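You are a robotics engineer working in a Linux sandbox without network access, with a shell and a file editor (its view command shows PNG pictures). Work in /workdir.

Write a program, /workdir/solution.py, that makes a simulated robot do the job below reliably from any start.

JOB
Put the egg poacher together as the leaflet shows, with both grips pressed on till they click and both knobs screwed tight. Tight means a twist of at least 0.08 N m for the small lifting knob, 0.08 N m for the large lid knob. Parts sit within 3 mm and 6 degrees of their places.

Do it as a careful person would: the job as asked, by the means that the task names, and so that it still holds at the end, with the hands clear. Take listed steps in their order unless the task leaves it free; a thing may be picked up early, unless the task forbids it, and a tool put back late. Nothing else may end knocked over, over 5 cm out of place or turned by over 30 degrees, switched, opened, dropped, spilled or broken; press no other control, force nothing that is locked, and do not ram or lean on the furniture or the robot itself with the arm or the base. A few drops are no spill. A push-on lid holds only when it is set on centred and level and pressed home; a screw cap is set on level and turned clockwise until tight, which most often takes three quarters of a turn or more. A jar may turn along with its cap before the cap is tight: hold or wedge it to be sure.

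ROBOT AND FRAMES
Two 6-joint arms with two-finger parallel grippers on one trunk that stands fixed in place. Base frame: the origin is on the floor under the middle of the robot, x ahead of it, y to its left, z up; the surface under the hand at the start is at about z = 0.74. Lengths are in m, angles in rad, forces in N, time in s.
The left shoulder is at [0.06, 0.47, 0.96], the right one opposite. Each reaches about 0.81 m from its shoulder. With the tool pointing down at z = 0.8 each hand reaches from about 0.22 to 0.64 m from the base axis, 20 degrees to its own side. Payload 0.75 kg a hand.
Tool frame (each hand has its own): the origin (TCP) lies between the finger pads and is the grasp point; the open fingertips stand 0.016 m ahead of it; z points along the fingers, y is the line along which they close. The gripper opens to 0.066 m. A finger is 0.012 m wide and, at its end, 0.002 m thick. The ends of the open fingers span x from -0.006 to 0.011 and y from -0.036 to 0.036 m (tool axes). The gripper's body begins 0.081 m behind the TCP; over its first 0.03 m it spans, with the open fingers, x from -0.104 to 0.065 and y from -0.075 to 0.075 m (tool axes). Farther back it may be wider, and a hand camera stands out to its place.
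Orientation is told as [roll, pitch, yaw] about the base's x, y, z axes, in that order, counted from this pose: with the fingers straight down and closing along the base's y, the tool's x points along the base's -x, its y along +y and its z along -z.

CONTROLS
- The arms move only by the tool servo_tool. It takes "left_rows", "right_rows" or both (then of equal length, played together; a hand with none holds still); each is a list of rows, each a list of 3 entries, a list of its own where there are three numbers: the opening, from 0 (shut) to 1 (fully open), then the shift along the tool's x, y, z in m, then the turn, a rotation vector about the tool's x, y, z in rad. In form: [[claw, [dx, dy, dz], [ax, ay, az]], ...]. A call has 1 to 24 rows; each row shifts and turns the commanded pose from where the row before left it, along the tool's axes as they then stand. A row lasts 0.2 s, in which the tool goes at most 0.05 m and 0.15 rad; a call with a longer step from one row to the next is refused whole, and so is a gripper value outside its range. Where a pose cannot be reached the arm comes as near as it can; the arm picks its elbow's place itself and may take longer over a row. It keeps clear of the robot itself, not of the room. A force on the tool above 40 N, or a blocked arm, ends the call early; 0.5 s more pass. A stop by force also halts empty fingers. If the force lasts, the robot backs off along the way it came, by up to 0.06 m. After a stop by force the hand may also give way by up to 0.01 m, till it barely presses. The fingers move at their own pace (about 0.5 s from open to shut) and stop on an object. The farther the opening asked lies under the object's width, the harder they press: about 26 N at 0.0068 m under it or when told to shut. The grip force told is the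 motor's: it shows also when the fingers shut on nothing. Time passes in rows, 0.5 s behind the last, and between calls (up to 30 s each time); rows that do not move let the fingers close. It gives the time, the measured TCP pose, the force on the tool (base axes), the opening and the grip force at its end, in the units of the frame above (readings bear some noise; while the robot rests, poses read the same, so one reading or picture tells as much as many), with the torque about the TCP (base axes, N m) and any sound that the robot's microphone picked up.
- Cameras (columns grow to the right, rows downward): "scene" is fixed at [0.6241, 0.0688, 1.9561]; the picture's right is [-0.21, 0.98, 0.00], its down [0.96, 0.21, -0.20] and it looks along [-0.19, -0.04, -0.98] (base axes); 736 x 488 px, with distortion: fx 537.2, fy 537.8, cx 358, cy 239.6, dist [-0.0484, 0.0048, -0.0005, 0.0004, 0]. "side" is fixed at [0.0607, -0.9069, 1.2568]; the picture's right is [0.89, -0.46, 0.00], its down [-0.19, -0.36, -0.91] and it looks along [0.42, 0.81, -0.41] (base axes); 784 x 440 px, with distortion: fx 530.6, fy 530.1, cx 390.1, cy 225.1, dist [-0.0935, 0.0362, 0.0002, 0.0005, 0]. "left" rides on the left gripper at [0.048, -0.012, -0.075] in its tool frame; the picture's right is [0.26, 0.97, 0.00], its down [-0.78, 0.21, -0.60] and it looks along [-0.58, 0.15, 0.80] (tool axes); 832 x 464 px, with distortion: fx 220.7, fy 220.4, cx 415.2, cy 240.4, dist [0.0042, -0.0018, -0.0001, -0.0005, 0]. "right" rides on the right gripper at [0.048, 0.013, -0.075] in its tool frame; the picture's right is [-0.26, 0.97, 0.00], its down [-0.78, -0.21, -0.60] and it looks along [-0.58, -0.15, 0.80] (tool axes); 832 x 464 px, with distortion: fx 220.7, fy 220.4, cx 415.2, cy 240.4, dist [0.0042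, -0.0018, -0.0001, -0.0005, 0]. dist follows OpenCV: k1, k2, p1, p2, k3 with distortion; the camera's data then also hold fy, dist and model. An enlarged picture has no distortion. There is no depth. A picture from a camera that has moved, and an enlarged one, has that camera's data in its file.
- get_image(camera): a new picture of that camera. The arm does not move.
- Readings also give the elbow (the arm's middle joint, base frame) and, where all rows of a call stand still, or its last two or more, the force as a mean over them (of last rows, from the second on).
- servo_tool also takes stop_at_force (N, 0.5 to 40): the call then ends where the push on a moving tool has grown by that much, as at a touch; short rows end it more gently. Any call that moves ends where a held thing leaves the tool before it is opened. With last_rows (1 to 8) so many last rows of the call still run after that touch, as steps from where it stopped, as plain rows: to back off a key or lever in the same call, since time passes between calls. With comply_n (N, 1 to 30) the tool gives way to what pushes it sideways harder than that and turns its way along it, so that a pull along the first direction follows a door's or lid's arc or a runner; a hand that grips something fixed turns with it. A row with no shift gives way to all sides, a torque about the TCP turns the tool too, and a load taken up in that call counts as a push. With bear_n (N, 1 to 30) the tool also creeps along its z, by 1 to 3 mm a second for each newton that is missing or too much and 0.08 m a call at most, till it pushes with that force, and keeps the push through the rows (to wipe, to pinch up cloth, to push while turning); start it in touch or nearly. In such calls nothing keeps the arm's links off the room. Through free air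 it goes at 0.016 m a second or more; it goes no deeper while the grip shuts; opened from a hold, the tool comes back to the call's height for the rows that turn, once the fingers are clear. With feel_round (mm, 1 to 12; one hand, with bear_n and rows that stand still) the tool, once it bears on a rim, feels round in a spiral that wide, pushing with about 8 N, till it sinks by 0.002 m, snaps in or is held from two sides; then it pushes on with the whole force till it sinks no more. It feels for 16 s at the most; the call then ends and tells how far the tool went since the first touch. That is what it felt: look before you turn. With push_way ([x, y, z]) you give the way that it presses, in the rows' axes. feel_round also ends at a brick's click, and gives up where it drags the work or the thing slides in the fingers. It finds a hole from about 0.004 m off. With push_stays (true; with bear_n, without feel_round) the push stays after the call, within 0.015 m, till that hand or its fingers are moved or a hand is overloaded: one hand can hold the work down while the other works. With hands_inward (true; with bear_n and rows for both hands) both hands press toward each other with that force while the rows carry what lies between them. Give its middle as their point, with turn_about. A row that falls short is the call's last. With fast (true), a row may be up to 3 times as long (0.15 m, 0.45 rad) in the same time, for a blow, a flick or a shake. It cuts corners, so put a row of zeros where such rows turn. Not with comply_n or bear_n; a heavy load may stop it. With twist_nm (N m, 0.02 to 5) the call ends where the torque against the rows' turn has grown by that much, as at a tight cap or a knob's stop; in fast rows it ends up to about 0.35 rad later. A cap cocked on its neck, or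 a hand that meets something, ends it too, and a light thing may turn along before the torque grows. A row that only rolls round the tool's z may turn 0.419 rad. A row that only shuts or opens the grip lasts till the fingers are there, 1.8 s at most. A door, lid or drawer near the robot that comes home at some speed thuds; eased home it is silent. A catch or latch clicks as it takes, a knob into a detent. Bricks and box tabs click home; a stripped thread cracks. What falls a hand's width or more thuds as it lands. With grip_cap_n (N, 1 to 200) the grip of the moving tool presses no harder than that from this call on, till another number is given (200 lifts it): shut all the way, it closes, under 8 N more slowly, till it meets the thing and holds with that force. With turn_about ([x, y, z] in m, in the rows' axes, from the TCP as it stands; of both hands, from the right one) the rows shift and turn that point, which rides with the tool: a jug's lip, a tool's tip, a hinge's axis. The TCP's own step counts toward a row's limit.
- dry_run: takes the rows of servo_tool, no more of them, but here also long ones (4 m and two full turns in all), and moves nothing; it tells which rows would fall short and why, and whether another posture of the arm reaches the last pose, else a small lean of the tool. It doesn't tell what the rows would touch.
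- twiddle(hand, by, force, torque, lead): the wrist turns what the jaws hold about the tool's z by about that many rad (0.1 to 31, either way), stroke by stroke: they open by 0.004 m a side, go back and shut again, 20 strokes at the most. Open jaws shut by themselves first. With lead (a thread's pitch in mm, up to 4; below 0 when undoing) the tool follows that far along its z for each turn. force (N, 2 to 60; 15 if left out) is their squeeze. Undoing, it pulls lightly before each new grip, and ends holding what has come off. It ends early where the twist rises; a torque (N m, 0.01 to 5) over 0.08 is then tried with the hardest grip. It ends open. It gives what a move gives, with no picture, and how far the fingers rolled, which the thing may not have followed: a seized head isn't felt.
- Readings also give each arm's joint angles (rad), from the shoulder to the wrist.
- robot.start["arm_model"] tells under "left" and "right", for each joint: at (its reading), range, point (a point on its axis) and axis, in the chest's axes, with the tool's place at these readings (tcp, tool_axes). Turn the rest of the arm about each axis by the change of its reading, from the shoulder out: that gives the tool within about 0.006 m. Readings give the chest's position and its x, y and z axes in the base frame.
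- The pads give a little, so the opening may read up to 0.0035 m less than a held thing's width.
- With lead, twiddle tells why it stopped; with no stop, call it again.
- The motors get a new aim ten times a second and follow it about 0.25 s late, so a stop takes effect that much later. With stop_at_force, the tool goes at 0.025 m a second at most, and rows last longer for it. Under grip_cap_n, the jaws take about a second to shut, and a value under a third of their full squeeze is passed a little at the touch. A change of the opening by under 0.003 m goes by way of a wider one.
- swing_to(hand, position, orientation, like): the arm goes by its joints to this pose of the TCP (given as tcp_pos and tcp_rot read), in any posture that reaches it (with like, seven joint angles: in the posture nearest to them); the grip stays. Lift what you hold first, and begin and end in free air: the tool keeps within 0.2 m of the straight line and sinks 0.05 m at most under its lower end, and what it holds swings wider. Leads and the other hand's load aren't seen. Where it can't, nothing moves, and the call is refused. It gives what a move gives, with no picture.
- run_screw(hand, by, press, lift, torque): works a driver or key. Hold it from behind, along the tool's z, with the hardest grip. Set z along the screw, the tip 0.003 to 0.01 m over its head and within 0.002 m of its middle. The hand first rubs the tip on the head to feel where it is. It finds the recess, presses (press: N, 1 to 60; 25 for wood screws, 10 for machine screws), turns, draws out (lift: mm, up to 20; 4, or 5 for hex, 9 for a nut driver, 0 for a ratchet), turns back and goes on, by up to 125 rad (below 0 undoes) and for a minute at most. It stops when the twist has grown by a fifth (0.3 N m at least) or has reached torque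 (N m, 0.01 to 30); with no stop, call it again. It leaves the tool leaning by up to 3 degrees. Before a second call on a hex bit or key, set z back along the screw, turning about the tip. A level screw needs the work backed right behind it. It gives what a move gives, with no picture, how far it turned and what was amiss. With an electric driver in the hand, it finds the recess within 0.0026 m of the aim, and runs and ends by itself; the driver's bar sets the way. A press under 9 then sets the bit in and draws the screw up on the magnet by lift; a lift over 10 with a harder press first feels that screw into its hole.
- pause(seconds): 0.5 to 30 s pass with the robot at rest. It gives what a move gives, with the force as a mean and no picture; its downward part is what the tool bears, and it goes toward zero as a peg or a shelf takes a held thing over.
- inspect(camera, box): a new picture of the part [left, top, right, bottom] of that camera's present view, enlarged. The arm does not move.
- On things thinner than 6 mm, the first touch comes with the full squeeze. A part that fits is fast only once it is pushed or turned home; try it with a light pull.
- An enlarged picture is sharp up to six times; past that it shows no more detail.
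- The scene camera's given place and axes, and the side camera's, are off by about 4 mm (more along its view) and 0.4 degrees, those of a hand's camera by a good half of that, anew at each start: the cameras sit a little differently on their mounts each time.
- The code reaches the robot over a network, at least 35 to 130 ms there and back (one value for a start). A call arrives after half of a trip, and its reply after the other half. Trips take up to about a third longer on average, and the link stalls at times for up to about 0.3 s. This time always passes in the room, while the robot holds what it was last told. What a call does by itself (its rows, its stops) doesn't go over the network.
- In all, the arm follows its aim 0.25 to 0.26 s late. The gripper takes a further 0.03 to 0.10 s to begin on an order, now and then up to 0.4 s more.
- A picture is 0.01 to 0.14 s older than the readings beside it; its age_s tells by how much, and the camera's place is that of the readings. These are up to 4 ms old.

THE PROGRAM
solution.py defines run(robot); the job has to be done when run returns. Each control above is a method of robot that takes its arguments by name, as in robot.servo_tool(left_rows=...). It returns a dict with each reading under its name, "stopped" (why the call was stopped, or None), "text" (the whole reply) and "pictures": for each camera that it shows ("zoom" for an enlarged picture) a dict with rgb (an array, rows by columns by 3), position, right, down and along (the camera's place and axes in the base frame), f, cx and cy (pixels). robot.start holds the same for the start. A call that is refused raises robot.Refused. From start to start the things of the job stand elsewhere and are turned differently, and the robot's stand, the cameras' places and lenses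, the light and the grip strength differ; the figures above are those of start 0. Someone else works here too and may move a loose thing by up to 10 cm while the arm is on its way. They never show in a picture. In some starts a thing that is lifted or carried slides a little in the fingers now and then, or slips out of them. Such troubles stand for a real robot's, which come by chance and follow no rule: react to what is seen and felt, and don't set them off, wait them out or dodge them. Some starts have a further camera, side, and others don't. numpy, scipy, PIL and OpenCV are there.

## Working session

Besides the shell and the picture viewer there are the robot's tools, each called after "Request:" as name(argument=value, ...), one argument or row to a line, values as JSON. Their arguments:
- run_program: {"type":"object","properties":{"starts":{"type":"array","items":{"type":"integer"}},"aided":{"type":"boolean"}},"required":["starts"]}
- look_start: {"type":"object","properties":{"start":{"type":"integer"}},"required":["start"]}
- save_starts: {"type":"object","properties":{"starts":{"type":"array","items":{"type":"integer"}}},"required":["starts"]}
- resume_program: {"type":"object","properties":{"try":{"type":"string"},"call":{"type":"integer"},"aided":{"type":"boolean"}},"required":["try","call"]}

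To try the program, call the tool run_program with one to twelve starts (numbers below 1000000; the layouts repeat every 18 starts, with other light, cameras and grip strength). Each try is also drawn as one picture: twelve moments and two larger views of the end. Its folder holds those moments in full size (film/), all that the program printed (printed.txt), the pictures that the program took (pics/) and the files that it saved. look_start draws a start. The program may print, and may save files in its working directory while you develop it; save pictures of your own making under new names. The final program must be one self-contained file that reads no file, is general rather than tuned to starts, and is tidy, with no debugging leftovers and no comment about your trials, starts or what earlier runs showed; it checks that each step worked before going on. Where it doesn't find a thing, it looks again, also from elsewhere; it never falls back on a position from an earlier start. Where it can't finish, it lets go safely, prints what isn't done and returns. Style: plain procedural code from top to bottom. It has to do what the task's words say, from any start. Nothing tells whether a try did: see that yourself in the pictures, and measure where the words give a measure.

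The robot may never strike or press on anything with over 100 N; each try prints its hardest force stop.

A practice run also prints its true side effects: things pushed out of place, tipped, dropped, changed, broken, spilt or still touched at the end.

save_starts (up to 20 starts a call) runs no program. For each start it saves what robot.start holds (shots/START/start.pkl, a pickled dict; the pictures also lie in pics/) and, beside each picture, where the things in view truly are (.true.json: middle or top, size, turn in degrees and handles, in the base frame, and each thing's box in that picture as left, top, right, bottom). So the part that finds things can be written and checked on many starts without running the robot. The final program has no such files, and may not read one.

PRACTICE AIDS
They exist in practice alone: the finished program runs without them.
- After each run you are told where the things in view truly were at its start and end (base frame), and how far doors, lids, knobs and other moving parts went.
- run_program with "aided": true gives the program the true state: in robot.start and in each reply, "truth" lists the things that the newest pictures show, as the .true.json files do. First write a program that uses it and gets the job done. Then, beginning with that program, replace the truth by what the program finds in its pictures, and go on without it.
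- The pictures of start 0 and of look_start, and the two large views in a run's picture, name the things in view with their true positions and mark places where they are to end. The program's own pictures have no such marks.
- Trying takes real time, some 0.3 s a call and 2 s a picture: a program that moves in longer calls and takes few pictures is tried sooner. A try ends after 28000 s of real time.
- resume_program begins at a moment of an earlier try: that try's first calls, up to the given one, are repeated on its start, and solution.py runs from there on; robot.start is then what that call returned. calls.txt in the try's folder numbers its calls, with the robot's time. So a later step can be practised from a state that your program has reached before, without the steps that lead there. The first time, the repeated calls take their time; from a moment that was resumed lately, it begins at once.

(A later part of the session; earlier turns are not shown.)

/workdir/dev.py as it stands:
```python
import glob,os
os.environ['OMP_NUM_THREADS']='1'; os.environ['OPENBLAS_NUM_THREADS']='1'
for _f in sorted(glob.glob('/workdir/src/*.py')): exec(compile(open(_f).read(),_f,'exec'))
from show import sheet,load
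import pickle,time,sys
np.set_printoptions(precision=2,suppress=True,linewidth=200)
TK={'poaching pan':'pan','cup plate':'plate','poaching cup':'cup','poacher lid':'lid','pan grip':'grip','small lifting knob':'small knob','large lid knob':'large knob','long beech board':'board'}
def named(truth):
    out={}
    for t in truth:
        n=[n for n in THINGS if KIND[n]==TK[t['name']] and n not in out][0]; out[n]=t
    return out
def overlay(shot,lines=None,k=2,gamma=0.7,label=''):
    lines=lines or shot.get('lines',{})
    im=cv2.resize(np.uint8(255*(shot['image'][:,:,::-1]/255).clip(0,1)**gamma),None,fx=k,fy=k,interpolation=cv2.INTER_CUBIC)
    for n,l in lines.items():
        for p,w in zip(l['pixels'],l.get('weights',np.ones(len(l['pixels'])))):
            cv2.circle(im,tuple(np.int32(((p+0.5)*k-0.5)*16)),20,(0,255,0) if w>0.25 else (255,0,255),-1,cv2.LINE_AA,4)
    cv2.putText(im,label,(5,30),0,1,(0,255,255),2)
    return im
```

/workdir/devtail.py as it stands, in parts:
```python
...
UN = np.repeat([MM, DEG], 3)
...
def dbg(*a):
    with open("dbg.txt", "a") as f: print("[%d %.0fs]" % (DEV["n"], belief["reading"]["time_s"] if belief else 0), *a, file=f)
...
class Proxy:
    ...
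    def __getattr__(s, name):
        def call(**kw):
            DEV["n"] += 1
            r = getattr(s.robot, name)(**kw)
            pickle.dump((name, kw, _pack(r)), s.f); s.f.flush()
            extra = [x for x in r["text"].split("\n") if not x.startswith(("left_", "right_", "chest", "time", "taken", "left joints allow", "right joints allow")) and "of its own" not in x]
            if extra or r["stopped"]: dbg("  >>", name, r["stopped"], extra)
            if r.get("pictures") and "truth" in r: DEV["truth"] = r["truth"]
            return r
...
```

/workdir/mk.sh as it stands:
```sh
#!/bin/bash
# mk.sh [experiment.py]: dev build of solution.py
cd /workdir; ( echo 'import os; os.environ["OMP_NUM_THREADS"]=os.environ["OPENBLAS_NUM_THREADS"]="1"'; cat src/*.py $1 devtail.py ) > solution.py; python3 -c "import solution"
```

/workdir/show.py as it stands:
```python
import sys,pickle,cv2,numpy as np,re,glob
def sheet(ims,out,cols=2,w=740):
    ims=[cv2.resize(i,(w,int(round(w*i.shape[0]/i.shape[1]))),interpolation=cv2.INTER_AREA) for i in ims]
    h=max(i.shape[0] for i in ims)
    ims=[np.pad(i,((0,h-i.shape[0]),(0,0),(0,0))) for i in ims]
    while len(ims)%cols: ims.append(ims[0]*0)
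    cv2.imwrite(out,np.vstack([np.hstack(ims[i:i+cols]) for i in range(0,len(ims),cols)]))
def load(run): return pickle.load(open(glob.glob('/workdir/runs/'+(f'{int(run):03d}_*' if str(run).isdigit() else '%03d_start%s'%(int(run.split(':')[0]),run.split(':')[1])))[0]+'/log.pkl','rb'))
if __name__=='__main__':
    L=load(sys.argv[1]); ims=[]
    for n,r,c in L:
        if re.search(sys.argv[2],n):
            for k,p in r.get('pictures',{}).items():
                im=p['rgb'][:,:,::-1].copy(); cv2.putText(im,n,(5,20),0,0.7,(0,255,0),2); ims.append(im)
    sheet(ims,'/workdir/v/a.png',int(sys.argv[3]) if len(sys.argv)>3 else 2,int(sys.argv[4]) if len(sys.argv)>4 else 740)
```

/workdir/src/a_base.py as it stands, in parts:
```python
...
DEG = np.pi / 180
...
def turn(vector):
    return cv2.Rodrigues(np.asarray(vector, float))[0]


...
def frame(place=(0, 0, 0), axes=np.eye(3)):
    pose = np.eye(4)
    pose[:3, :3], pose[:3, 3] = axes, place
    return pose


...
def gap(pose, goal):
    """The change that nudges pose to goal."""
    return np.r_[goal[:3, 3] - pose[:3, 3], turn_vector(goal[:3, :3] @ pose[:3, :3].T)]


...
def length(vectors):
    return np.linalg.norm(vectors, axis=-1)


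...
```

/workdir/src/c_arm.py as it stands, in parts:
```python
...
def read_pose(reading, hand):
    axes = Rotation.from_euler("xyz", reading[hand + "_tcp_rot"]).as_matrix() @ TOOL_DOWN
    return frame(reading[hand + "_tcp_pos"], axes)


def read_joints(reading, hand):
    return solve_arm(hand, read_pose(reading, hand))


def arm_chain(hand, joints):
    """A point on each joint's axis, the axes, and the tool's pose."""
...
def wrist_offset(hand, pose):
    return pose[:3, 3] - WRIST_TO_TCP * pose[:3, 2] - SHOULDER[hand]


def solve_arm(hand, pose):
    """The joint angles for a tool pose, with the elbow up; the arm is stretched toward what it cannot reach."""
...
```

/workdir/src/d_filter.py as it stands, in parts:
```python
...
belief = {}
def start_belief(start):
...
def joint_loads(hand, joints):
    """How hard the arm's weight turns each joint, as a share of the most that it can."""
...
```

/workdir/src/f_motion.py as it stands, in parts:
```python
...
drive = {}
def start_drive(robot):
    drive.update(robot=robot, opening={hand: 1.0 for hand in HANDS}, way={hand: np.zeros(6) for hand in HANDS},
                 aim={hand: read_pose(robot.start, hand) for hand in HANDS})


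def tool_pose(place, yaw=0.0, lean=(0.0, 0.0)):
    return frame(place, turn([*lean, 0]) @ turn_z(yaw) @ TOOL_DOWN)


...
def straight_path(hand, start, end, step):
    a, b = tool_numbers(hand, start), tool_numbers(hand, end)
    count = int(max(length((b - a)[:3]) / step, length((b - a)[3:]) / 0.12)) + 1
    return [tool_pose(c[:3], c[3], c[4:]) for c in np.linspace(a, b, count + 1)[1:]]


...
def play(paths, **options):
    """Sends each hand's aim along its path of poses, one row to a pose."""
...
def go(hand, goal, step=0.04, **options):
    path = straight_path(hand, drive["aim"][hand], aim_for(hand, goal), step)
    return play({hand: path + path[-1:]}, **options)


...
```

View /workdir/v/a.png

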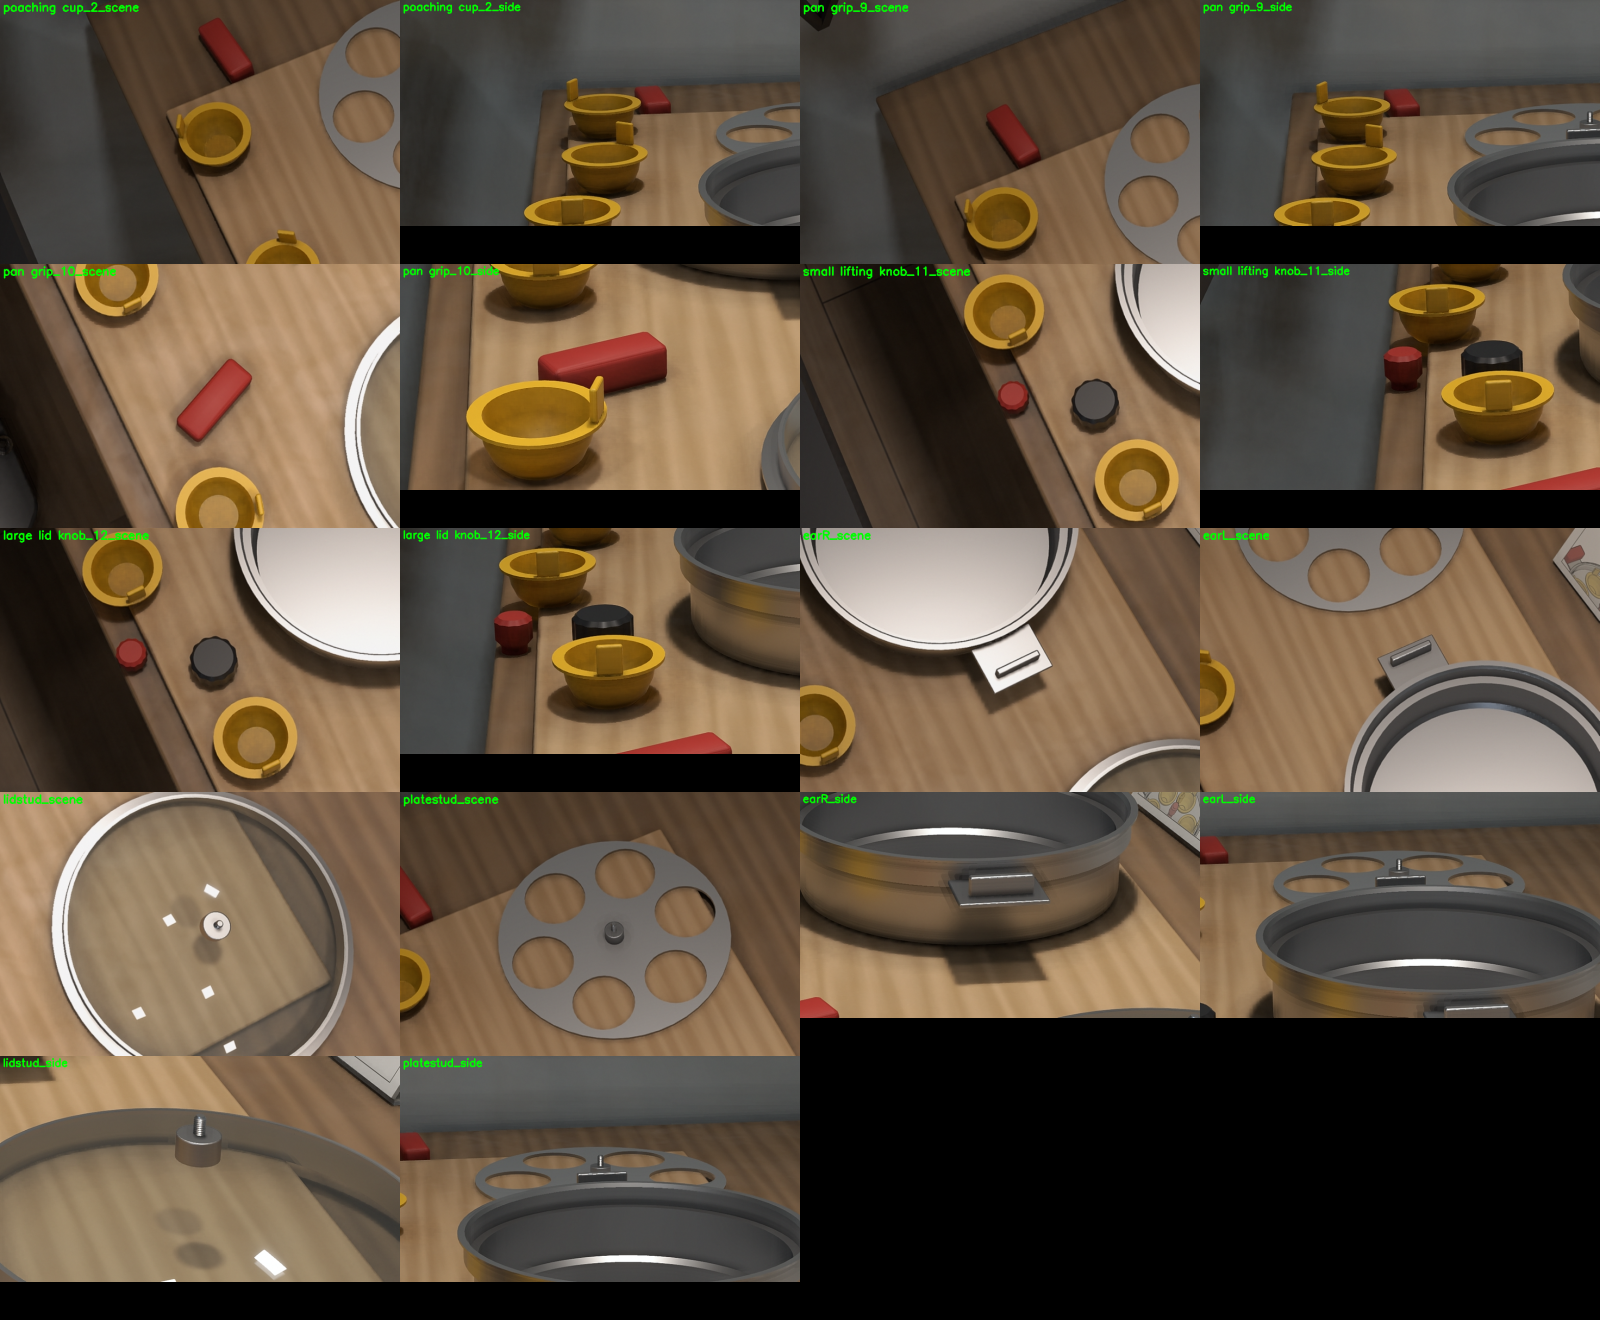

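```bash
cd /workdir && python3 - <<'E'
import cv2
from show import sheet
ims=[cv2.imread(f'runs/002_start6/l{i}.png') for i in (1,2,3,4)]
print([i.shape for i in ims])
sheet(ims,'v/a.png',2,700)
E
cat runs/005_start6/dbg.txt | cut -c1-260 | head -60
```

```text
[(486, 736, 3), (486, 736, 3), (486, 736, 3), (486, 736, 3)]
[1 2s]   obs left camera pan 0.79; plate 0.95; lid 0.72 d[-0.5  1.1 -0.1 -0.  -0.  -0. ]; small knob 0.87; large knob 0.84; grip 1 0.00; cup 1 0.93; cup 2 0.83; cup 3 0.87; cup 4 0.88; cup 5 0.78; left 0.72 d[-3.9 -5.   7.2 -0.9 -1.8 -0.8]
[3 4s]   obs left camera pan 0.76; plate 0.94; small knob 0.78; large knob 0.89; cup 1 0.98; cup 2 0.93; cup 3 0.96; cup 4 1.00; left 0.78 d[-1.4  2.3 -1.   0.   0.1 -0. ]
[5 8s]   obs left camera pan 0.42; lid 0.84; small knob 0.52; large knob 0.61; grip 2 0.95; cup 2 0.35; cup 3 0.38; cup 4 0.81; cup 5 0.82; cup 6 0.68; left 0.77 d[ 1.1  0.8 -0.7  0.1 -0.2  0.1]
[8 16s]   obs left camera pan 0.76; plate 0.91; cup 1 0.98; cup 2 0.91; cup 3 0.94; left 0.70 d[ 2.1 -2.8  0.2  0.  -0.1 -0. ]
[8 16s] reach 0.5635415166547091
[9 20s] go0 err [-0.41 -4.83 -1.18 -0.12  0.04 -0.7 ] lag [-0.14  0.21 -0.6  -0.38 -0.2   0.77] F [-6.9, 6.9, 0.6] [0.0, 0.09, 0.04]
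[10 20s] go1 err [-1.6  -0.44 -0.26  0.19 -0.11  0.36] lag [-0.4   0.   -0.17  0.16 -0.27 -0.01] F [-7.2, 6.8, -1.1] [-0.03, -0.08, 0.06]
[11 22s] go2 err [-0.37 -0.19  0.13 -0.25 -0.   -0.22] lag [-0.35 -1.09  0.87 -0.02 -0.75 -0.14] F [0.2, 0.8, -0.7] [-0.06, -0.04, -0.06]
[12 22s] go3 err [ 0.92 -0.26  1.74 -0.34  0.08  0.25] lag [-0.24 -1.99  1.25 -0.44 -0.77  0.25] F [9.0, -6.8, -0.3] [0.06, 0.02, 0.05]
[12 22s] reach 0.4419797393546451
[13 25s] go0 err [-0.8  -0.76 -4.19  0.78  0.48  0.1 ] lag [-0.46 -1.1   0.67 -0.17 -0.06 -0.67] F [4.5, -4.4, -2.2] [-0.01, -0.03, -0.07]
[14 26s] go1 err [ 0.89 -0.42 -2.82  0.34  0.07 -0.59] lag [-0.49  0.39 -0.36  0.04  0.01 -0.22] F [-3.8, 4.7, -0.4] [-0.06, -0.04, -0.02]
[15 27s] go2 err [ 0.49 -0.26  0.01 -0.19  0.15  0.33] lag [-0.35  0.45 -0.47 -0.24  0.01  0.23] F [-4.1, 3.3, 0.8] [-0.02, 0.07, 0.06]
[16 28s] go3 err [ 0.09  1.22  0.42 -0.17 -0.08  0.22] lag [ 0.02  0.16 -0.09 -0.46 -0.28  0.18] F [-3.5, 4.0, -0.1] [-0.01, -0.05, 0.04]
[16 28s] reach 0.43835840359231165
[17 29s] go0 err [-1.52  1.84 -1.53  0.35  0.19 -0.04] lag [ 0.23  0.17  0.92 -0.34 -0.37  0.12] F [-0.3, -1.2, 2.1] [0.02, 0.01, 0.04]
[18 30s] go1 err [-0.13 -0.12  0.22  0.12 -0.01 -0.03] lag [ 0.17  0.19  0.83 -0.08 -0.22 -0.47] F [0.5, -0.4, 1.4] [-0.02, 0.01, 0.0]
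[19 31s] go2 err [-0.72 -1.3   0.53 -0.23  0.2  -0.95] lag [-0.12  0.18  0.05 -0.29 -0.03  0.15] F [-1.1, 1.0, 0.5] [0.04, 0.05, -0.02]
[20 32s] go3 err [-0.72  1.33 -1.39  0.2  -0.1   0.31] lag [-0.16  0.15 -0.23 -0.2  -0.23  0.15] F [-3.0, 4.1, 0.2] [-0.02, -0.1, 0.04]
[20 32s] reach 0.5977259076585613
[21 34s] go0 err [ 1.75  5.74  1.52  0.12 -0.11  0.04] lag [ 0.31 -2.48  4.72 -0.26 -2.54  0.71] F [-1.6, 1.5, 1.3] [0.07, 0.04, 0.05]
[22 36s] go1 err [ 5.08 -3.7  15.38 -1.14 -1.29  0.15] lag [ 0.34 -2.64  1.43 -0.22 -1.19  0.53] F [3.6, -3.4, -1.9] [0.03, 0.08, 0.03]
[23 36s] go2 err [-2.5   2.22 -9.67  0.72  0.8   0.21] lag [ 0.31 -2.2   3.22 -0.09 -2.   -0.2 ] F [-6.6, 5.6, -1.5] [0.0, -0.1, -0.03]
[24 37s] go3 err [-1.19 -0.65 -3.51  0.27  0.14 -0.47] lag [ 0.22 -2.82  3.92  0.02 -2.14 -0.28] F [0.7, -0.6, -0.3] [-0.09, -0.04, -0.07]
[24 37s] reach 0.2569943384590408
[25 41s] go0 err [11.76  2.1   3.97  0.99  1.33 -0.04] lag [ 0.13 -0.78  0.39  1.38  0.72 -1.34] F [3.7, 0.1, -1.3] [0.02, -0.02, -0.04]
[26 42s] go1 err [ 2.71 -1.28  0.87 -0.31 -0.48 -0.15] lag [-0.14  0.13 -0.54  0.98  0.58 -0.94] F [-3.6, 1.1, -0.3] [-0.06, -0.02, -0.03]
[27 43s] go2 err [ 0.13 -0.3   0.11 -0.06 -0.05  0.08] lag [-0.16  0.11 -0.54  0.74  0.42 -0.48] F [-3.6, 0.4, 0.4] [0.01, 0.04, 0.04]
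[28 44s] go3 err [-0.16 -0.21 -0.    0.    0.05  0.08] lag [-0.21  0.11 -0.55  0.74  0.47 -0.61] F [-2.5, -0.1, 0.3] [0.03, 0.0, -0.04]
[29 50s] pause err [-1.25 -0.01 -0.63 -0.03  0.21  0.07] lag [-0.14  0.13 -0.39  0.68  0.46 -0.49] F [-2.5, 0.4, 0.4] [0.02, -0.02, 0.03]
[33 56s] above err [ 1.35 -1.08  1.29 -0.14 -0.39 -0.46] lag [ 0.32  0.29 -0.28  0.05 -0.05 -0.  ] F [-4.6, 2.4, 1.2] [0.05, -0.08, -0.08]
[34 58s] down err [ 0.75 -0.69  1.38 -0.12 -0.34 -0.46] lag [ 0.33  0.46 -0.13  0.05 -0.31  0.01] F [-4.5, 2.2, 3.4] [0.09, 0.04, -0.06]
[35 59s] down err [ 0.35 -0.49  1.37 -0.07 -0.24 -0.46] lag [ 0.33  0.7  -0.11  0.04 -0.46  0.02] F [-5.0, 2.5, 7.3] [0.06, 0.04, -0.06]
[36 60s] down err [-0.25 -0.2   1.66 -0.07 -0.24 -0.46] lag [ 0.32  0.82  0.08  0.03 -0.77  0.02] F [-6.3, 3.1, 10.7] [0.08, 0.09, -0.03]
[37 61s] down err [-0.55 -0.2   1.76 -0.04 -0.19 -0.46] lag [ 0.31  1.06  0.1   0.03 -0.96  0.  ] F [-6.3, 4.7, 14.1] [0.05, 0.07, -0.04]
[38 62s] down err [-1.15  0.3   1.94  0.02 -0.09 -0.57] lag [ 0.32  1.24  0.2   0.02 -1.13  0.14] F [-10.7, 5.5, 17.7] [0.02, -0.04, -0.05]
[39 63s] down err [-1.25  0.3   1.94  0.02 -0.09 -0.57] lag [ 0.32  1.48  0.22  0.02 -1.39  0.14] F [-9.4, 5.2, 19.9] [0.09, 0.13, -0.09]
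[40 65s] F5 err [-0.   -0.11  0.    0.09 -0.05  0.11] lag [ 0.26  1.97  0.48  0.2  -1.43 -0.13] F [-11.2, 6.3, 24.7] [-0.01, -0.02, 0.06]
[41 66s] F10 err [-0.1  -0.24 -0.09  0.24 -0.13  0.11] lag [ 0.16  2.47  0.76  0.46 -1.49 -0.36] F [-8.4, 3.9, 28.4] [0.14, 0.17, 0.09]
[42 68s] F20 err [-0.3  -0.34 -0.09  0.19 -0.1   0.11] lag [ 0.17  3.41  1.35  0.46 -1.62 -0.31] F [-7.9, 3.5, 38.4] [0.13, 0.21, 0.06]
[43 68s]   >> servo_tool stopped in row 1 (left hand): the force on the tool passed its limit at 41 N (the readings are from after the stop); the commanded pose is now the measured one ['stops so far: 1, the hardest at 41 N', 'stopped in row 1 (left hand): the
[43 69s] F20 err [ 1.3   1.93 -0.3   0.11 -0.12  0.51] lag [0. 0. 0. 0. 0. 0.] F [-1.0, 1.0, 0.2] [-0.03, -0.03, 0.0]
[44 69s]   >> servo_tool None ['stops so far: 1, the hardest at 41 N']
[44 71s] F10 err [-0.9   2.   -0.15  0.48  0.33  0.29] lag [ 0.37  2.47  0.76  0.43 -0.98 -0.31] F [-6.1, 1.4, 26.2] [0.2, 0.34, -0.08]
[45 71s]   >> servo_tool None ['stops so far: 1, the hardest at 41 N']
[45 73s] F0 err [-0.9   2.1  -0.15  0.49  0.33 -0.  ] lag [ 0.38  1.5   0.22  0.36 -0.88 -0.03] F [-8.6, 3.2, 18.4] [0.06, 0.15, -0.03]
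[46 73s]   >> servo_tool None ['stops so far: 1, the hardest at 41 N']
[46 74s] up err [-2.1  -5.51  9.73 -0.27 -0.12 -0.29] lag [-0.29 -0.56  0.1   0.27  0.28 -0.25] F [2.7, -1.3, -1.2] [-0.05, -0.04, -0.03]
[47 74s]   >> servo_tool None ['stops so far: 1, the hardest at 41 N']
[48 76s]   >> servo_tool None ['stops so far: 1, the hardest at 41 N']
[49 77s]   >> servo_tool None ['stops so far: 1, the hardest at 41 N']
[50 78s]   >> servo_tool None ['stops so far: 1, the hardest at 41 N']
[50 79s] above err [-0.7   1.14 -0.62 -0.02  0.18  0.03] lag [-0.18  0.79  0.46 -1.72 -0.21  2.09] F [0.1, 0.2, 4.7] [0.06, 0.08, 0.03]
[51 79s]   >> servo_tool None ['stops so far: 1, the hardest at 41 N']
[51 80s] down err [-1.2   1.33 -0.54  0.17  0.34  0.08] lag [-0.25  1.08  0.39 -1.07 -0.16  1.38] F [-1.7, 0.5, 9.1] [0.03, 0.1, 0.06]
[52 80s]   >> servo_tool None ['stops so far: 1, the hardest at 41 N']
[52 81s] down err [-1.8   1.41 -0.45  0.19  0.52  0.34] lag [-0.31  1.36  0.37 -0.57 -0.22  0.56] F [-3.3, 2.1, 13.0] [0.06, 0.13, 0.02]
[53 81s]   >> servo_tool None ['stops so far: 1, the hardest at 41 N']
[53 82s] down err [-2.79  2.19 -0.39  0.51  0.81  0.41] lag [-0.37  1.58  0.34  0.21  0.02 -0.26] F [-6.3, 3.1, 16.4] [0.09, 0.17, 0.01]
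[54 82s]   >> servo_tool None ['stops so far: 1, the hardest at 41 N']
```

View /workdir/v/a.png

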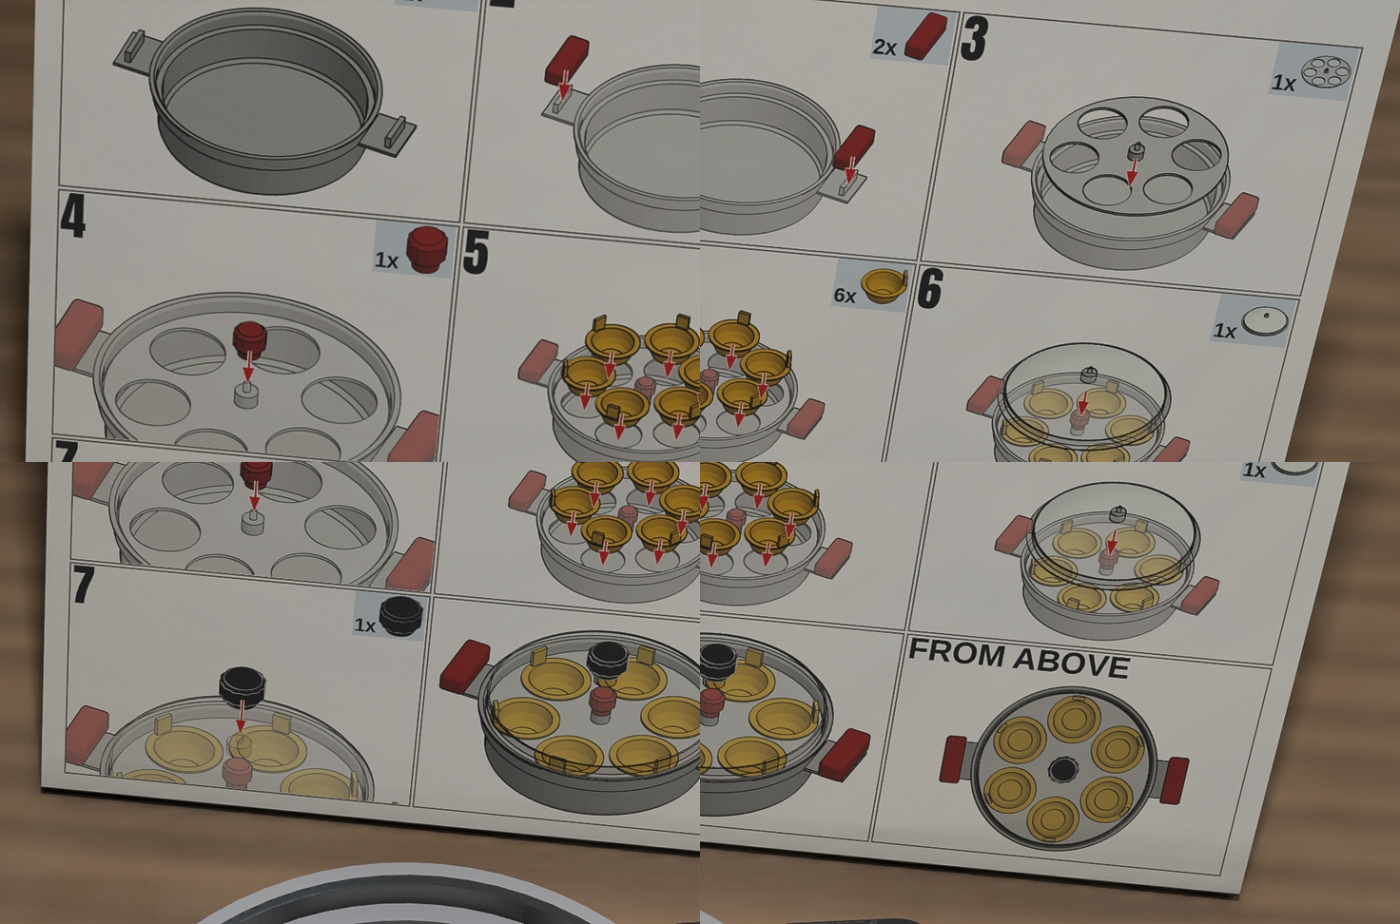

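```bash
cd /workdir && python3 - <<'E'
s=open('devtail.py').read()
s=s.replace('"left joints allow", "right joints allow"))','"left joints allow", "right joints allow", "stops so far", "stopped"))')
open('devtail.py','w').write(s)
E
cat > e2.py <<'E'
def run(robot):
    start_belief(robot.start); start_drive(robot); h='left'
    go('right',tool_pose([0.22,-0.3,1.05],0.8))
    def rep(tag,r): dbg(tag,'q',belief['joints'][h]/DEG,'lag',(solve_arm(h,drive['aim'][h])-belief['joints'][h])/DEG,'F',r[h+'_force'])
    def jm(d,n=2):
        q=solve_arm(h,drive['aim'][h]); p=[arm_chain(h,q+d*(k+1)/n)[2] for k in range(n)]
        return play({h:p+p[-1:]})
    s=np.array([1,1,-1,1,1,1])*DEG
    for p,y,l in(([0.33,0.40,0.86],0,(0,0)),([0.42,0.2,0.88],-0.6,(0,0)),([0.5,0.06,0.90],-0.77,(-0.35,-0.35)),([0.33,0.40,0.86],0,(0,0))):
        g=tool_pose(p,y,l); path=straight_path(h,drive['aim'][h],g,0.04); r=play({h:path+path[-1:]})
        dbg('reach',length(wrist_offset(h,g)),joint_loads(h,belief['joints'][h])); rep('arr',r)
        for d in(2,-4,4): rep('big%d'%d,jm(s*d))
        for k in range(10): rep('sm',jm(-s*0.2,1))
        rep('hold',jm(s*0,1)); rep('hold',jm(s*0,5))
E
./mk.sh e2.py
```

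```text
(no output)
```

Request:
run_program(
  starts=[0,5],
  aided=true,
)

```text
start 0: the program ran to its end; ended at 78 s after 65 calls; force stops 0; side effects: none; picture: runs/006_start0/film.png
truly, at the start (base frame, m): poaching pan middle [0.523, 0.033, 0.784], turned -91.0 degrees; cup plate middle [0.55, 0.397, 0.764], turned 91.0 degrees; poaching cup middle [0.343, 0.387, 0.776], turned 170.0 degrees; poaching cup middle [0.353, 0.25, 0.776], turned 89.0 degrees; poaching cup middle [0.351, 0.15, 0.776], turned 89.0 degrees; poaching cup middle [0.348, -0.08, 0.776], turned -91.0 degrees; poaching cup middle [0.347, -0.18, 0.776], turned -91.0 degrees; poaching cup middle [0.309, -0.289, 0.776], turned 94.0 degrees; poacher lid middle [0.576, -0.344, 0.786], turned -1.0 degrees; pan grip middle [0.324, 0.476, 0.763], turned -113.0 degrees; pan grip middle [0.317, -0.375, 0.763], turned -78.0 degrees; small lifting knob middle [0.326, 0.08, 0.765], turned 55.0 degrees; large lid knob middle [0.347, -0.001, 0.766], turned -91.0 degrees; long beech board middle [0.478, 0.033, 0.746], turned -91.0 degrees
truly, at the end (base frame, m): poaching pan middle [0.523, 0.033, 0.784], turned -91.0 degrees; cup plate middle [0.55, 0.397, 0.764], turned 91.0 degrees; poaching cup middle [0.343, 0.387, 0.776], turned 170.0 degrees; poaching cup middle [0.353, 0.25, 0.776], turned 89.0 degrees; poaching cup middle [0.351, 0.15, 0.776], turned 89.0 degrees; poaching cup middle [0.348, -0.08, 0.776], turned -91.0 degrees; poaching cup middle [0.347, -0.18, 0.776], turned -91.0 degrees; poaching cup middle [0.309, -0.289, 0.776], turned 94.0 degrees; poacher lid middle [0.576, -0.344, 0.786], turned -1.0 degrees; pan grip middle [0.324, 0.476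, 0.763], turned -113.0 degrees; pan grip middle [0.317, -0.375, 0.763], turned -78.0 degrees; small lifting knob middle [0.326, 0.08, 0.765], turned 55.0 degrees; large lid knob middle [0.347, -0.001, 0.766], turned -91.0 degrees; long beech board middle [0.478, 0.033, 0.746], turned -91.0 degrees

start 5: the program ran to its end; ended at 77 s after 65 calls; force stops 0; side effects: none; picture: runs/006_start5/film.png
truly, at the start (base frame, m): poaching pan middle [0.565, 0.075, 0.784], turned -90.0 degrees; cup plate middle [0.595, 0.424, 0.764], turned 87.0 degrees; poaching cup middle [0.378, 0.458, 0.776], turned 151.0 degrees; poaching cup middle [0.378, 0.292, 0.776], turned 56.0 degrees; poaching cup middle [0.353, 0.148, 0.776], turned -88.0 degrees; poaching cup middle [0.392, -0.04, 0.776], turned -90.0 degrees; poaching cup middle [0.382, -0.25, 0.776], turned -17.0 degrees; poaching cup middle [0.355, -0.401, 0.764], turned 0.0 degrees; poacher lid middle [0.614, -0.295, 0.787], turned 173.0 degrees; pan grip middle [0.427, 0.563, 0.751], turned 7.0 degrees; pan grip middle [0.42, -0.167, 0.763], turned 112.0 degrees; small lifting knob middle [0.329, 0.08, 0.753], turned -102.0 degrees; large lid knob middle [0.39, 0.039, 0.766], turned -90.0 degrees; long beech board middle [0.52, 0.075, 0.746], turned -90.0 degrees
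truly, at the end (base frame, m): poaching pan middle [0.565, 0.075, 0.784], turned -90.0 degrees; cup plate middle [0.595, 0.424, 0.764], turned 87.0 degrees; poaching cup middle [0.378, 0.458, 0.776], turned 151.0 degrees; poaching cup middle [0.378, 0.292, 0.776], turned 56.0 degrees; poaching cup middle [0.353, 0.148, 0.776], turned -88.0 degrees; poaching cup middle [0.392, -0.04, 0.776], turned -90.0 degrees; poaching cup middle [0.382, -0.25, 0.776], turned -17.0 degrees; poaching cup middle [0.355, -0.401, 0.764], turned 0.0 degrees; poacher lid middle [0.614, -0.295, 0.787], turned 173.0 degrees; pan grip middle [0.427, 0.563, 0.751], turned 7.0 degrees; pan grip middle [0.42, -0.167, 0.763], turned 112.0 degrees; small lifting knob middle [0.329, 0.08, 0.753], turned -102.0 degrees; large lid knob middle [0.39, 0.039, 0.766], turned -90.0 degrees; long beech board middle [0.52, 0.075, 0.746], turned -90.0 degrees
```

```bash
cd /workdir && sed -E 's/ +/ /g; s/ F \[.*//' runs/006_start0/dbg.txt | sed -n '1,56p'; echo; sed -E 's/ +/ /g; s/ F \[.*//; s/q \[[^]]*\]//' runs/006_start5/dbg.txt | grep -E 'reach|arr|big'
```

```text
[2 5s] reach 0.2962095373211335 [ 0. 0.39 0.65 -0.02 0.15 -0.01]
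[2 5s] arr q [-15.2 -0.81 132.32 -0.6 47.95 -14.79] lag [ 0.66 0.16 0.39 0.6 -0.01 0.26]
[3 6s] big2 q [-12.95 1.02 131.23 0.86 49.7 -12.13] lag [ 0.42 0.32 -0.52 1.14 0.25 -0.4 ]
[4 7s] big-4 q [-16.35 -1.87 134.35 -2.93 45.86 -15.81] lag [-0.18 -0.79 0.36 0.93 0.09 -0.72]
[5 8s] big4 q [-13.07 1.12 131.26 0.94 49.53 -12.36] lag [ 0.54 0.23 -0.55 1.06 0.41 -0.17]
[6 9s] sm q [-13.07 1.12 131.15 0.93 49.64 -12.47] lag [ 0.34 0.02 -0.24 0.87 0.11 -0.26]
[7 10s] sm q [-13.07 1.11 131.12 0.94 49.68 -12.41] lag [ 0.14 -0.16 -0.01 0.66 -0.14 -0.52]
[8 11s] sm q [-13.1 1.1 131.09 0.44 49.52 -12.46] lag [-0.04 -0.36 0.22 0.96 -0.18 -0.67]
[9 12s] sm q [-13.13 1.04 131.16 0.47 49.4 -12.63] lag [-0.2 -0.5 0.34 0.73 -0.25 -0.7 ]
[10 13s] sm q [-13.24 0.83 131.63 0.17 48.8 -12.78] lag [-0.29 -0.49 0.08 0.83 0.15 -0.76]
[11 14s] sm q [-13.6 0.79 131.66 0.16 48.81 -13.13] lag [-0.13 -0.64 0.24 0.64 -0.07 -0.6 ]
[12 15s] sm q [-13.75 0.44 132. -0.06 48.26 -13.19] lag [-0.19 -0.49 0.11 0.66 0.29 -0.75]
[13 16s] sm q [-13.76 0.26 132.11 -0.59 48.24 -13.25] lag [-0.38 -0.51 0.2 0.99 0.1 -0.89]
[14 17s] sm q [-14.01 0.24 132.1 -0.6 48.26 -13.61] lag [-0.33 -0.69 0.41 0.8 -0.11 -0.72]
[15 18s] sm q [-14.26 -0.26 132.68 -0.9 47.65 -13.77] lag [-0.27 -0.4 0.03 0.9 0.3 -0.77]
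[16 19s] hold q [-14.32 -0.26 132.68 -0.79 47.78 -13.97] lag [-0.21 -0.39 0.02 0.79 0.16 -0.57]
[17 21s] hold q [-14.34 -0.27 132.67 -0.79 47.81 -13.99] lag [-0.19 -0.38 0.04 0.79 0.14 -0.55]
[18 23s] reach 0.4656480323162549 [ 0. 0.71 0.78 -0.01 0.15 -0. ]
[18 23s] arr q [-36.74 24.12 91.5 -0.18 64.25 -3.14] lag [-0.13 0.43 -0.72 0.18 0.41 0.65]
[19 24s] big2 q [-35.2 26.27 89.04 1.61 66.82 -0.83] lag [ 0.33 0.28 -0.25 0.39 -0.17 0.34]
[20 26s] big-4 q [-38.82 23.86 91.85 -2.03 63.33 -4.28] lag [-0.05 -1.31 0.94 0.03 -0.67 -0.22]
[21 27s] big4 q [-35.14 26.18 89.13 1.55 66.6 -0.86] lag [ 0.27 0.38 -0.34 0.45 0.05 0.37]
[22 28s] sm q [-35.13 26.19 89.1 1.55 66.61 -0.86] lag [ 0.06 0.16 -0.11 0.25 -0.15 0.16]
[23 29s] sm q [-35.14 26.19 89.08 1.55 66.63 -0.87] lag [-0.13 -0.04 0.11 0.05 -0.38 -0.03]
[24 30s] sm q [-35.21 26.18 89.11 1.3 66.22 -0.95] lag [-0.26 -0.22 0.28 0.1 -0.16 -0.14]
[25 31s] sm q [-35.48 26.2 89.05 1.29 66.26 -1.22] lag [-0.19 -0.45 0.54 -0.09 -0.4 -0.07]
[26 32s] sm q [-35.46 26.23 89.04 0.6 66.23 -1.09] lag [-0.41 -0.68 0.75 0.4 -0.57 -0.4 ]
[27 33s] sm q [-35.72 26.21 89.49 0.54 65.63 -1.45] lag [-0.35 -0.86 0.5 0.26 -0.17 -0.25]
[28 34s] sm q [-35.94 26.21 89.47 0.47 65.65 -1.52] lag [-0.33 -1.06 0.72 0.13 -0.39 -0.37]
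[29 35s] sm q [-36.18 26.14 89.73 0.27 65.51 -1.68] lag [-0.29 -1.19 0.66 0.13 -0.45 -0.41]
[30 36s] sm q [-36.45 25.9 90.15 0.16 64.93 -1.91] lag [-0.22 -1.15 0.44 0.04 -0.07 -0.39]
[31 37s] sm q [-36.61 25.75 90.28 -0.36 64.87 -2.14] lag [-0.26 -1.19 0.51 0.36 -0.22 -0.36]
[32 38s] hold q [-36.64 25.74 90.27 -0.23 64.9 -2.33] lag [-0.23 -1.19 0.52 0.23 -0.24 -0.16]
[33 40s] hold q [-36.65 25.72 90.28 -0.23 64.9 -2.34] lag [-0.22 -1.17 0.51 0.23 -0.25 -0.15]
[34 42s] reach 0.5196763611257549 [ 0. 0.86 0.9 0.02 0.6 -0.01]
[34 42s] arr q [-42.28 35.16 73.29 -1.86 43.8 2.15] lag [-0.32 0.13 -0.17 0.2 -0.53 0.29]
[35 43s] big2 q [-40.68 37.36 71.07 0.27 45.85 4.41] lag [ 0.08 -0.07 0.04 0.07 -0.58 0.03]
[36 44s] big-4 q [-44.69 34.84 74.69 -3.52 41.42 0.53] lag [ 0.09 -1.55 0.42 -0.15 -0.15 -0.09]
[37 45s] big4 q [-40.68 37.32 71.12 -0. 45.88 4.18] lag [ 0.08 -0.02 -0.01 0.34 -0.6 0.26]
[38 46s] sm q [-40.71 37.37 71.02 -0.2 45.77 4.34] lag [-0.09 -0.28 0.29 0.34 -0.7 -0.1 ]
[39 47s] sm q [-40.74 37.39 70.98 -0.11 45.49 4.09] lag [-0.26 -0.5 0.53 0.04 -0.62 -0.05]
[40 48s] sm q [-40.88 37.42 71.22 -0.15 44.84 3.77] lag [-0.32 -0.73 0.49 -0.11 -0.17 0.07]
[41 49s] sm q [-41.2 37.35 71.42 -0.32 44.67 3.66] lag [-0.2 -0.86 0.49 -0.14 -0.2 -0.02]
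[42 50s] sm q [-41.31 37.33 71.47 -0.81 44.67 3.55] lag [-0.29 -1.04 0.64 0.15 -0.4 -0.11]
[43 51s] sm q [-41.57 37.4 71.42 -0.73 44.76 3.16] lag [-0.23 -1.31 0.89 -0.14 -0.69 0.08]
[44 52s] sm q [-41.8 37.35 71.53 -0.92 44.71 2.88] lag [-0.2 -1.46 0.98 -0.14 -0.84 0.16]
[45 53s] sm q [-41.93 37.33 71.96 -1.17 44.19 2.69] lag [-0.27 -1.64 0.75 -0.1 -0.52 0.15]
[46 54s] sm q [-42.21 37.12 72.34 -1.34 43.75 2.47] lag [-0.19 -1.63 0.57 -0.12 -0.28 0.18]
[47 55s] sm q [-42.32 37.06 72.24 -1.67 43.8 2.34] lag [-0.28 -1.77 0.87 0. -0.53 0.1 ]
[48 56s] hold q [-42.28 37.04 72.26 -1.86 43.81 2.51] lag [-0.32 -1.75 0.85 0.19 -0.54 -0.07]
[49 58s] hold q [-42.31 37. 72.26 -1.84 43.84 2.48] lag [-0.29 -1.71 0.85 0.18 -0.57 -0.04]
[50 61s] reach 0.2962095373211335 [ 0. 0.39 0.64 -0.02 0.14 -0.01]
[50 61s] arr q [-15.05 -0.03 132.67 -1.04 47.57 -13.83] lag [ 0.51 -0.63 0.03 1.04 0.37 -0.7 ]
[51 62s] big2 q [-13.16 1.08 131.42 1.06 49.5 -12.75] lag [ 0.63 0.27 -0.71 0.94 0.45 0.22]
[52 64s] big-4 q [-16.36 -1.94 134.43 -2.81 45.98 -16.13] lag [-0.18 -0.71 0.27 0.81 -0.04 -0.4 ]
[53 65s] big4 q [-13.22 1.17 131.35 1.1 49.31 -12.96] lag [ 0.68 0.18 -0.64 0.9 0.63 0.43]

[2 4s] reach 0.2962095373211335 [ 0. 0.4 0.65 -0.03 0.15 -0. ]
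[2 4s] arr  lag [-0.27 -0.34 1.21 0.2 -0.54 -0.52]
[3 6s] big2  lag [-0.15 0.19 -0.22 0.58 0.12 -0.5 ]
[4 7s] big-4  lag [-0.18 -0.45 0.59 -0.2 -0.36 -0.33]
[5 8s] big4  lag [ 0.38 0.34 -0.25 0.34 -0.41 0.12]
[18 23s] reach 0.4656480323162549 [ 0. 0.72 0.78 -0.01 0.15 0. ]
[18 23s] arr  lag [ 0.01 0.09 -0.49 -0.11 0.16 0.29]
[19 24s] big2  lag [ 0.26 -0.09 -0.12 -0.04 -0.33 0.55]
[20 25s] big-4  lag [-0.09 -1.49 0.96 -0.54 -0.68 0.05]
[21 27s] big4  lag [ 0. -0.18 -0.18 0.01 -0.18 0.44]
[34 41s] reach 0.5196763611257549 [ 0. 0.86 0.89 0.02 0.59 -0.01]
[34 41s] arr  lag [-0.39 -0.09 -0.38 -0.07 -0.38 -0.05]
[35 42s] big2  lag [ 0.04 -0.31 0.05 -0.12 -0.64 0.37]
[36 44s] big-4  lag [ 0.01 -1.65 0.37 -0.35 -0.2 -0.31]
[37 45s] big4  lag [-0.17 -0.09 -0.24 0.15 -0.4 0.06]
[50 61s] reach 0.2962095373211335 [ 0. 0.39 0.65 -0.02 0.14 -0. ]
[50 61s] arr  lag [ 0.2 -0.3 0.48 0.34 -0.23 -0.43]
[51 62s] big2  lag [ 0.22 0.38 -0.42 0.68 0.07 -0.25]
[52 63s] big-4  lag [-0.06 -0.84 0.67 0.1 0.01 -0.32]
[53 64s] big4  lag [ 0.4 0.37 -0.52 0.43 0.02 0.09]
```

```bash
cd /workdir && cat >> dev.py <<'E'
def records(path):
    f=open(glob.glob('/workdir/runs/'+path+'*')[0]+'/rec.pkl','rb'); out=[]
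    while True:
        try: out.append(pickle.load(f))
        except Exception: return out
def unpack(p): return dict(p,rgb=cv2.imdecode(p['rgb'],1))
E
python3 - <<'E'
from dev import *
R=records('006_start0')
aim=read_pose(R[0][2],'left'); prev=None
for i,(n,kw,r) in enumerate(R):
    for row in kw.get('left_rows',[]): aim=aim@frame(row[1],turn(row[2]))
    q=np.array(r['left_joint angles'])[[0,1,3,4,5,6]]*[-1,1,1,-1,1,-1]
    if 4<i<34: print(i,(q-read_joints(r,'left'))/DEG, (solve_arm('left',aim)-q)/DEG, gap(read_pose(r,'left'),aim)/UN)
print(R[7][2]['text'])
E
```

```text
Traceback (most recent call last):
  File "<stdin>", line 7, in <module>
NameError: name 'UN' is not defined. Did you mean: 'UP'?
```

```bash
cd /workdir && echo 'UN=np.repeat([MM,DEG],3)' >> dev.py && python3 - <<'E'
from dev import *
R=records('006_start0')
aim=read_pose(R[0][2],'left'); prev=None
for i,(n,kw,r) in enumerate(R):
    for row in kw.get('left_rows',[]): aim=aim@frame(row[1],turn(row[2]))
    q=np.array(r['left_joint angles'])[[0,1,3,4,5,6]]*[-1,1,1,-1,1,-1]
    if 4<i<34: print(i,(q-read_joints(r,'left'))/DEG, (solve_arm('left',aim)-q)/DEG, gap(read_pose(r,'left'),aim)/UN)
print(R[7][2]['text'])
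E
```

```text
5 [-0.05 -0.03 -0.06  0.03  0.09 -0.01] [ 0.59  0.26 -0.5   1.03  0.33 -0.16] [ 3.2   4.9   1.05  0.8  -0.09  0.01]
6 [-0.05 -0.04 -0.06  0.04  0.15  0.09] [ 0.39  0.06 -0.18  0.83 -0.05 -0.36] [ 2.14  3.58  0.84  0.61 -0.26  0.02]
7 [-0.05 -0.02 -0.02  0.04 -0.01  0.03] [ 0.19 -0.14  0.02  0.63 -0.13 -0.56] [ 1.36  2.17  0.84  0.42 -0.42  0.21]
8 [-0.02 -0.02  0.   -0.04 -0.02  0.09] [-0.01 -0.34  0.22  1.   -0.16 -0.76] [ 0.29  2.36  0.93  0.64 -0.48 -0.01]
9 [ 0.01  0.04 -0.07 -0.06  0.11  0.14] [-0.21 -0.54  0.42  0.8  -0.36 -0.84] [-0.4   1.06  1.13  0.45 -0.53  0.01]
10 [-0.05 -0.03 -0.02  0.    0.02  0.06] [-0.24 -0.45  0.1   0.83  0.13 -0.81] [ 0.02  0.76  2.12  0.55 -0.41 -0.09]
11 [ 0.02  0.01 -0.06  0.01  0.06  0.01] [-0.16 -0.65  0.3   0.63 -0.13 -0.61] [-0.08  1.08  2.22  0.36 -0.57  0.04]
12 [-0.06  0.07  0.01 -0.05  0.16  0.01] [-0.13 -0.57  0.1   0.71  0.13 -0.76] [-0.68  1.    2.01  0.46 -0.21  0.11]
13 [-0.05  0.03  0.02  0.02  0.06 -0.04] [-0.33 -0.54  0.18  0.97  0.04 -0.84] [-0.68  0.92  1.71  0.67 -0.37 -0.16]
14 [ 0.03 -0.07  0.02  0.02  0.04  0.03] [-0.35 -0.62  0.38  0.77 -0.16 -0.76] [-1.09  0.76  1.8   0.48 -0.53 -0.14]
15 [-0.06  0.08 -0.1   0.1   0.08 -0.04] [-0.21 -0.48  0.13  0.8   0.22 -0.73] [-0.3   1.1   1.8   0.63 -0.23 -0.12]
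16 [ 0.   -0.03 -0.1  -0.01  0.12  0.04] [-0.21 -0.37  0.13  0.8   0.04 -0.61] [ 0.2   1.    1.8   0.52 -0.34 -0.17]
17 [ 0.02 -0.01  0.03 -0.01  0.09  0.06] [-0.21 -0.37  0.01  0.8   0.04 -0.61] [ 0.2   1.1   1.7   0.52 -0.34 -0.17]
18 [ 0.01  0.   -0.12  0.01  0.04  0.16] [-0.14  0.43 -0.6   0.17  0.37  0.49] [ 1.4  -1.6   0.    0.21 -0.   -0.86]
19 [ 0.02  0.03 -0.06 -0.01 -0.02  0.03] [ 0.31  0.25 -0.19  0.4  -0.15  0.31] [ 3.5   2.25 -1.07  0.2  -0.29 -0.17]
20 [ 0.03  0.03 -0.07  0.02 -0.02 -0.02] [-0.08 -1.34  1.    0.01 -0.65 -0.2 ] [-1.19  0.58  5.81 -0.63 -0.83  0.17]
21 [ 0.02  0.01 -0.03 -0.06 -0.03  0.06] [ 0.25  0.37 -0.31  0.51  0.08  0.31] [ 3.    2.25 -1.37  0.38 -0.14 -0.29]
22 [ 0.01 -0.01 -0.01 -0.06  0.08  0.05] [ 0.05  0.17 -0.11  0.31 -0.23  0.11] [ 1.51  0.5  -0.76  0.12 -0.21 -0.21]
23 [ 0.02 -0.01  0.02  0.05  0.06  0.06] [-0.15 -0.03  0.09 -0.   -0.43 -0.09] [ 0.12 -1.13 -0.25 -0.14 -0.27 -0.13]
24 [ 0.03  0.01 -0.13  0.02  0.08  0.04] [-0.29 -0.23  0.41  0.08 -0.23 -0.18] [-1.58 -1.06  0.46  0.01 -0.14 -0.17]
25 [-0.04 -0.02 -0.07  0.02  0.03  0.13] [-0.15 -0.43  0.61 -0.12 -0.43 -0.2 ] [-1.89 -0.88  0.98 -0.25 -0.2  -0.09]
26 [-0.07 -0.04  0.06  0.09 -0.06  0.  ] [-0.35 -0.63  0.69  0.31 -0.52 -0.4 ] [-2.21 -0.89  1.8   0.   -0.62 -0.19]
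27 [ 0.02 -0.03  0.01 -0.02  0.09  0.13] [-0.37 -0.83  0.49  0.28 -0.26 -0.37] [-1.93 -0.99  4.41 -0.12 -0.57 -0.22]
28 [ 0.01 -0.02  0.02  0.05  0.07  0.03] [-0.35 -1.03  0.69  0.08 -0.46 -0.4 ] [-2.26 -1.08  4.93 -0.33 -0.66 -0.02]
29 [-0.03  0.04 -0.12  0.01  0.09 -0.04] [-0.26 -1.23  0.78  0.11 -0.55 -0.37] [-1.5  -1.26  6.25 -0.49 -0.86  0.06]
30 [ 0.06 -0.01  0.04  0.02  0.05  0.01] [-0.29 -1.14  0.41  0.03 -0.12 -0.4 ] [-1.45 -0.94  6.98 -0.43 -0.65  0.14]
31 [-0.    0.04 -0.1   0.07  0.04  0.02] [-0.26 -1.23  0.61  0.29 -0.26 -0.37] [-0.9  -0.5   7.   -0.28 -0.92 -0.06]
32 [ 0.03 -0.02  0.03  0.06  0.02  0.04] [-0.26 -1.17  0.49  0.17 -0.26 -0.2 ] [-1.   -0.6   6.9  -0.37 -0.85 -0.17]
33 [0.03 0.   0.02 0.06 0.01 0.05] [-0.26 -1.17  0.49  0.17 -0.26 -0.2 ] [-0.9  -0.6   6.8  -0.37 -0.85 -0.17]
time_s: 10.3
left_tcp_pos: [0.3342, 0.4089, 0.8576]
left_tcp_rot: [0.019, 0.03, -0.022]
left_force: [-0.5, 0.7, 0.2]
left_ft_torque: [0.04, 0.07, -0.04]
left_grip_width: 0.0658
left_finger_force: 0.0
left_joint angles: [0.229, 0.019, 0.0, 2.288, -0.017, 0.867, 0.216]
left_elbow: [0.1238, 0.4507, 1.2586]
right_tcp_pos: [0.219, -0.3011, 1.0499]
right_tcp_rot: [0.002, -0.016, 0.803]
right_force: [1.4, 3.0, 1.5]
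right_ft_torque: [0.07, -0.04, -0.04]
right_grip_width: 0.066
right_finger_force: 0.0
right_joint angles: [0.815, -0.429, 0.0, 2.028, 0.0, 1.529, 0.012]
right_elbow: [0.011, -0.5233, 1.258]
left joints allow a turn about the tool's z of: [3.142, -2.793]
chest position: [0.0001, -0.0, 0.9599]
chest axes: [[1.0, 0.0, 0.0], [0.0, 1.0, 0.0], [0.0, 0.0, 1.0]]
```

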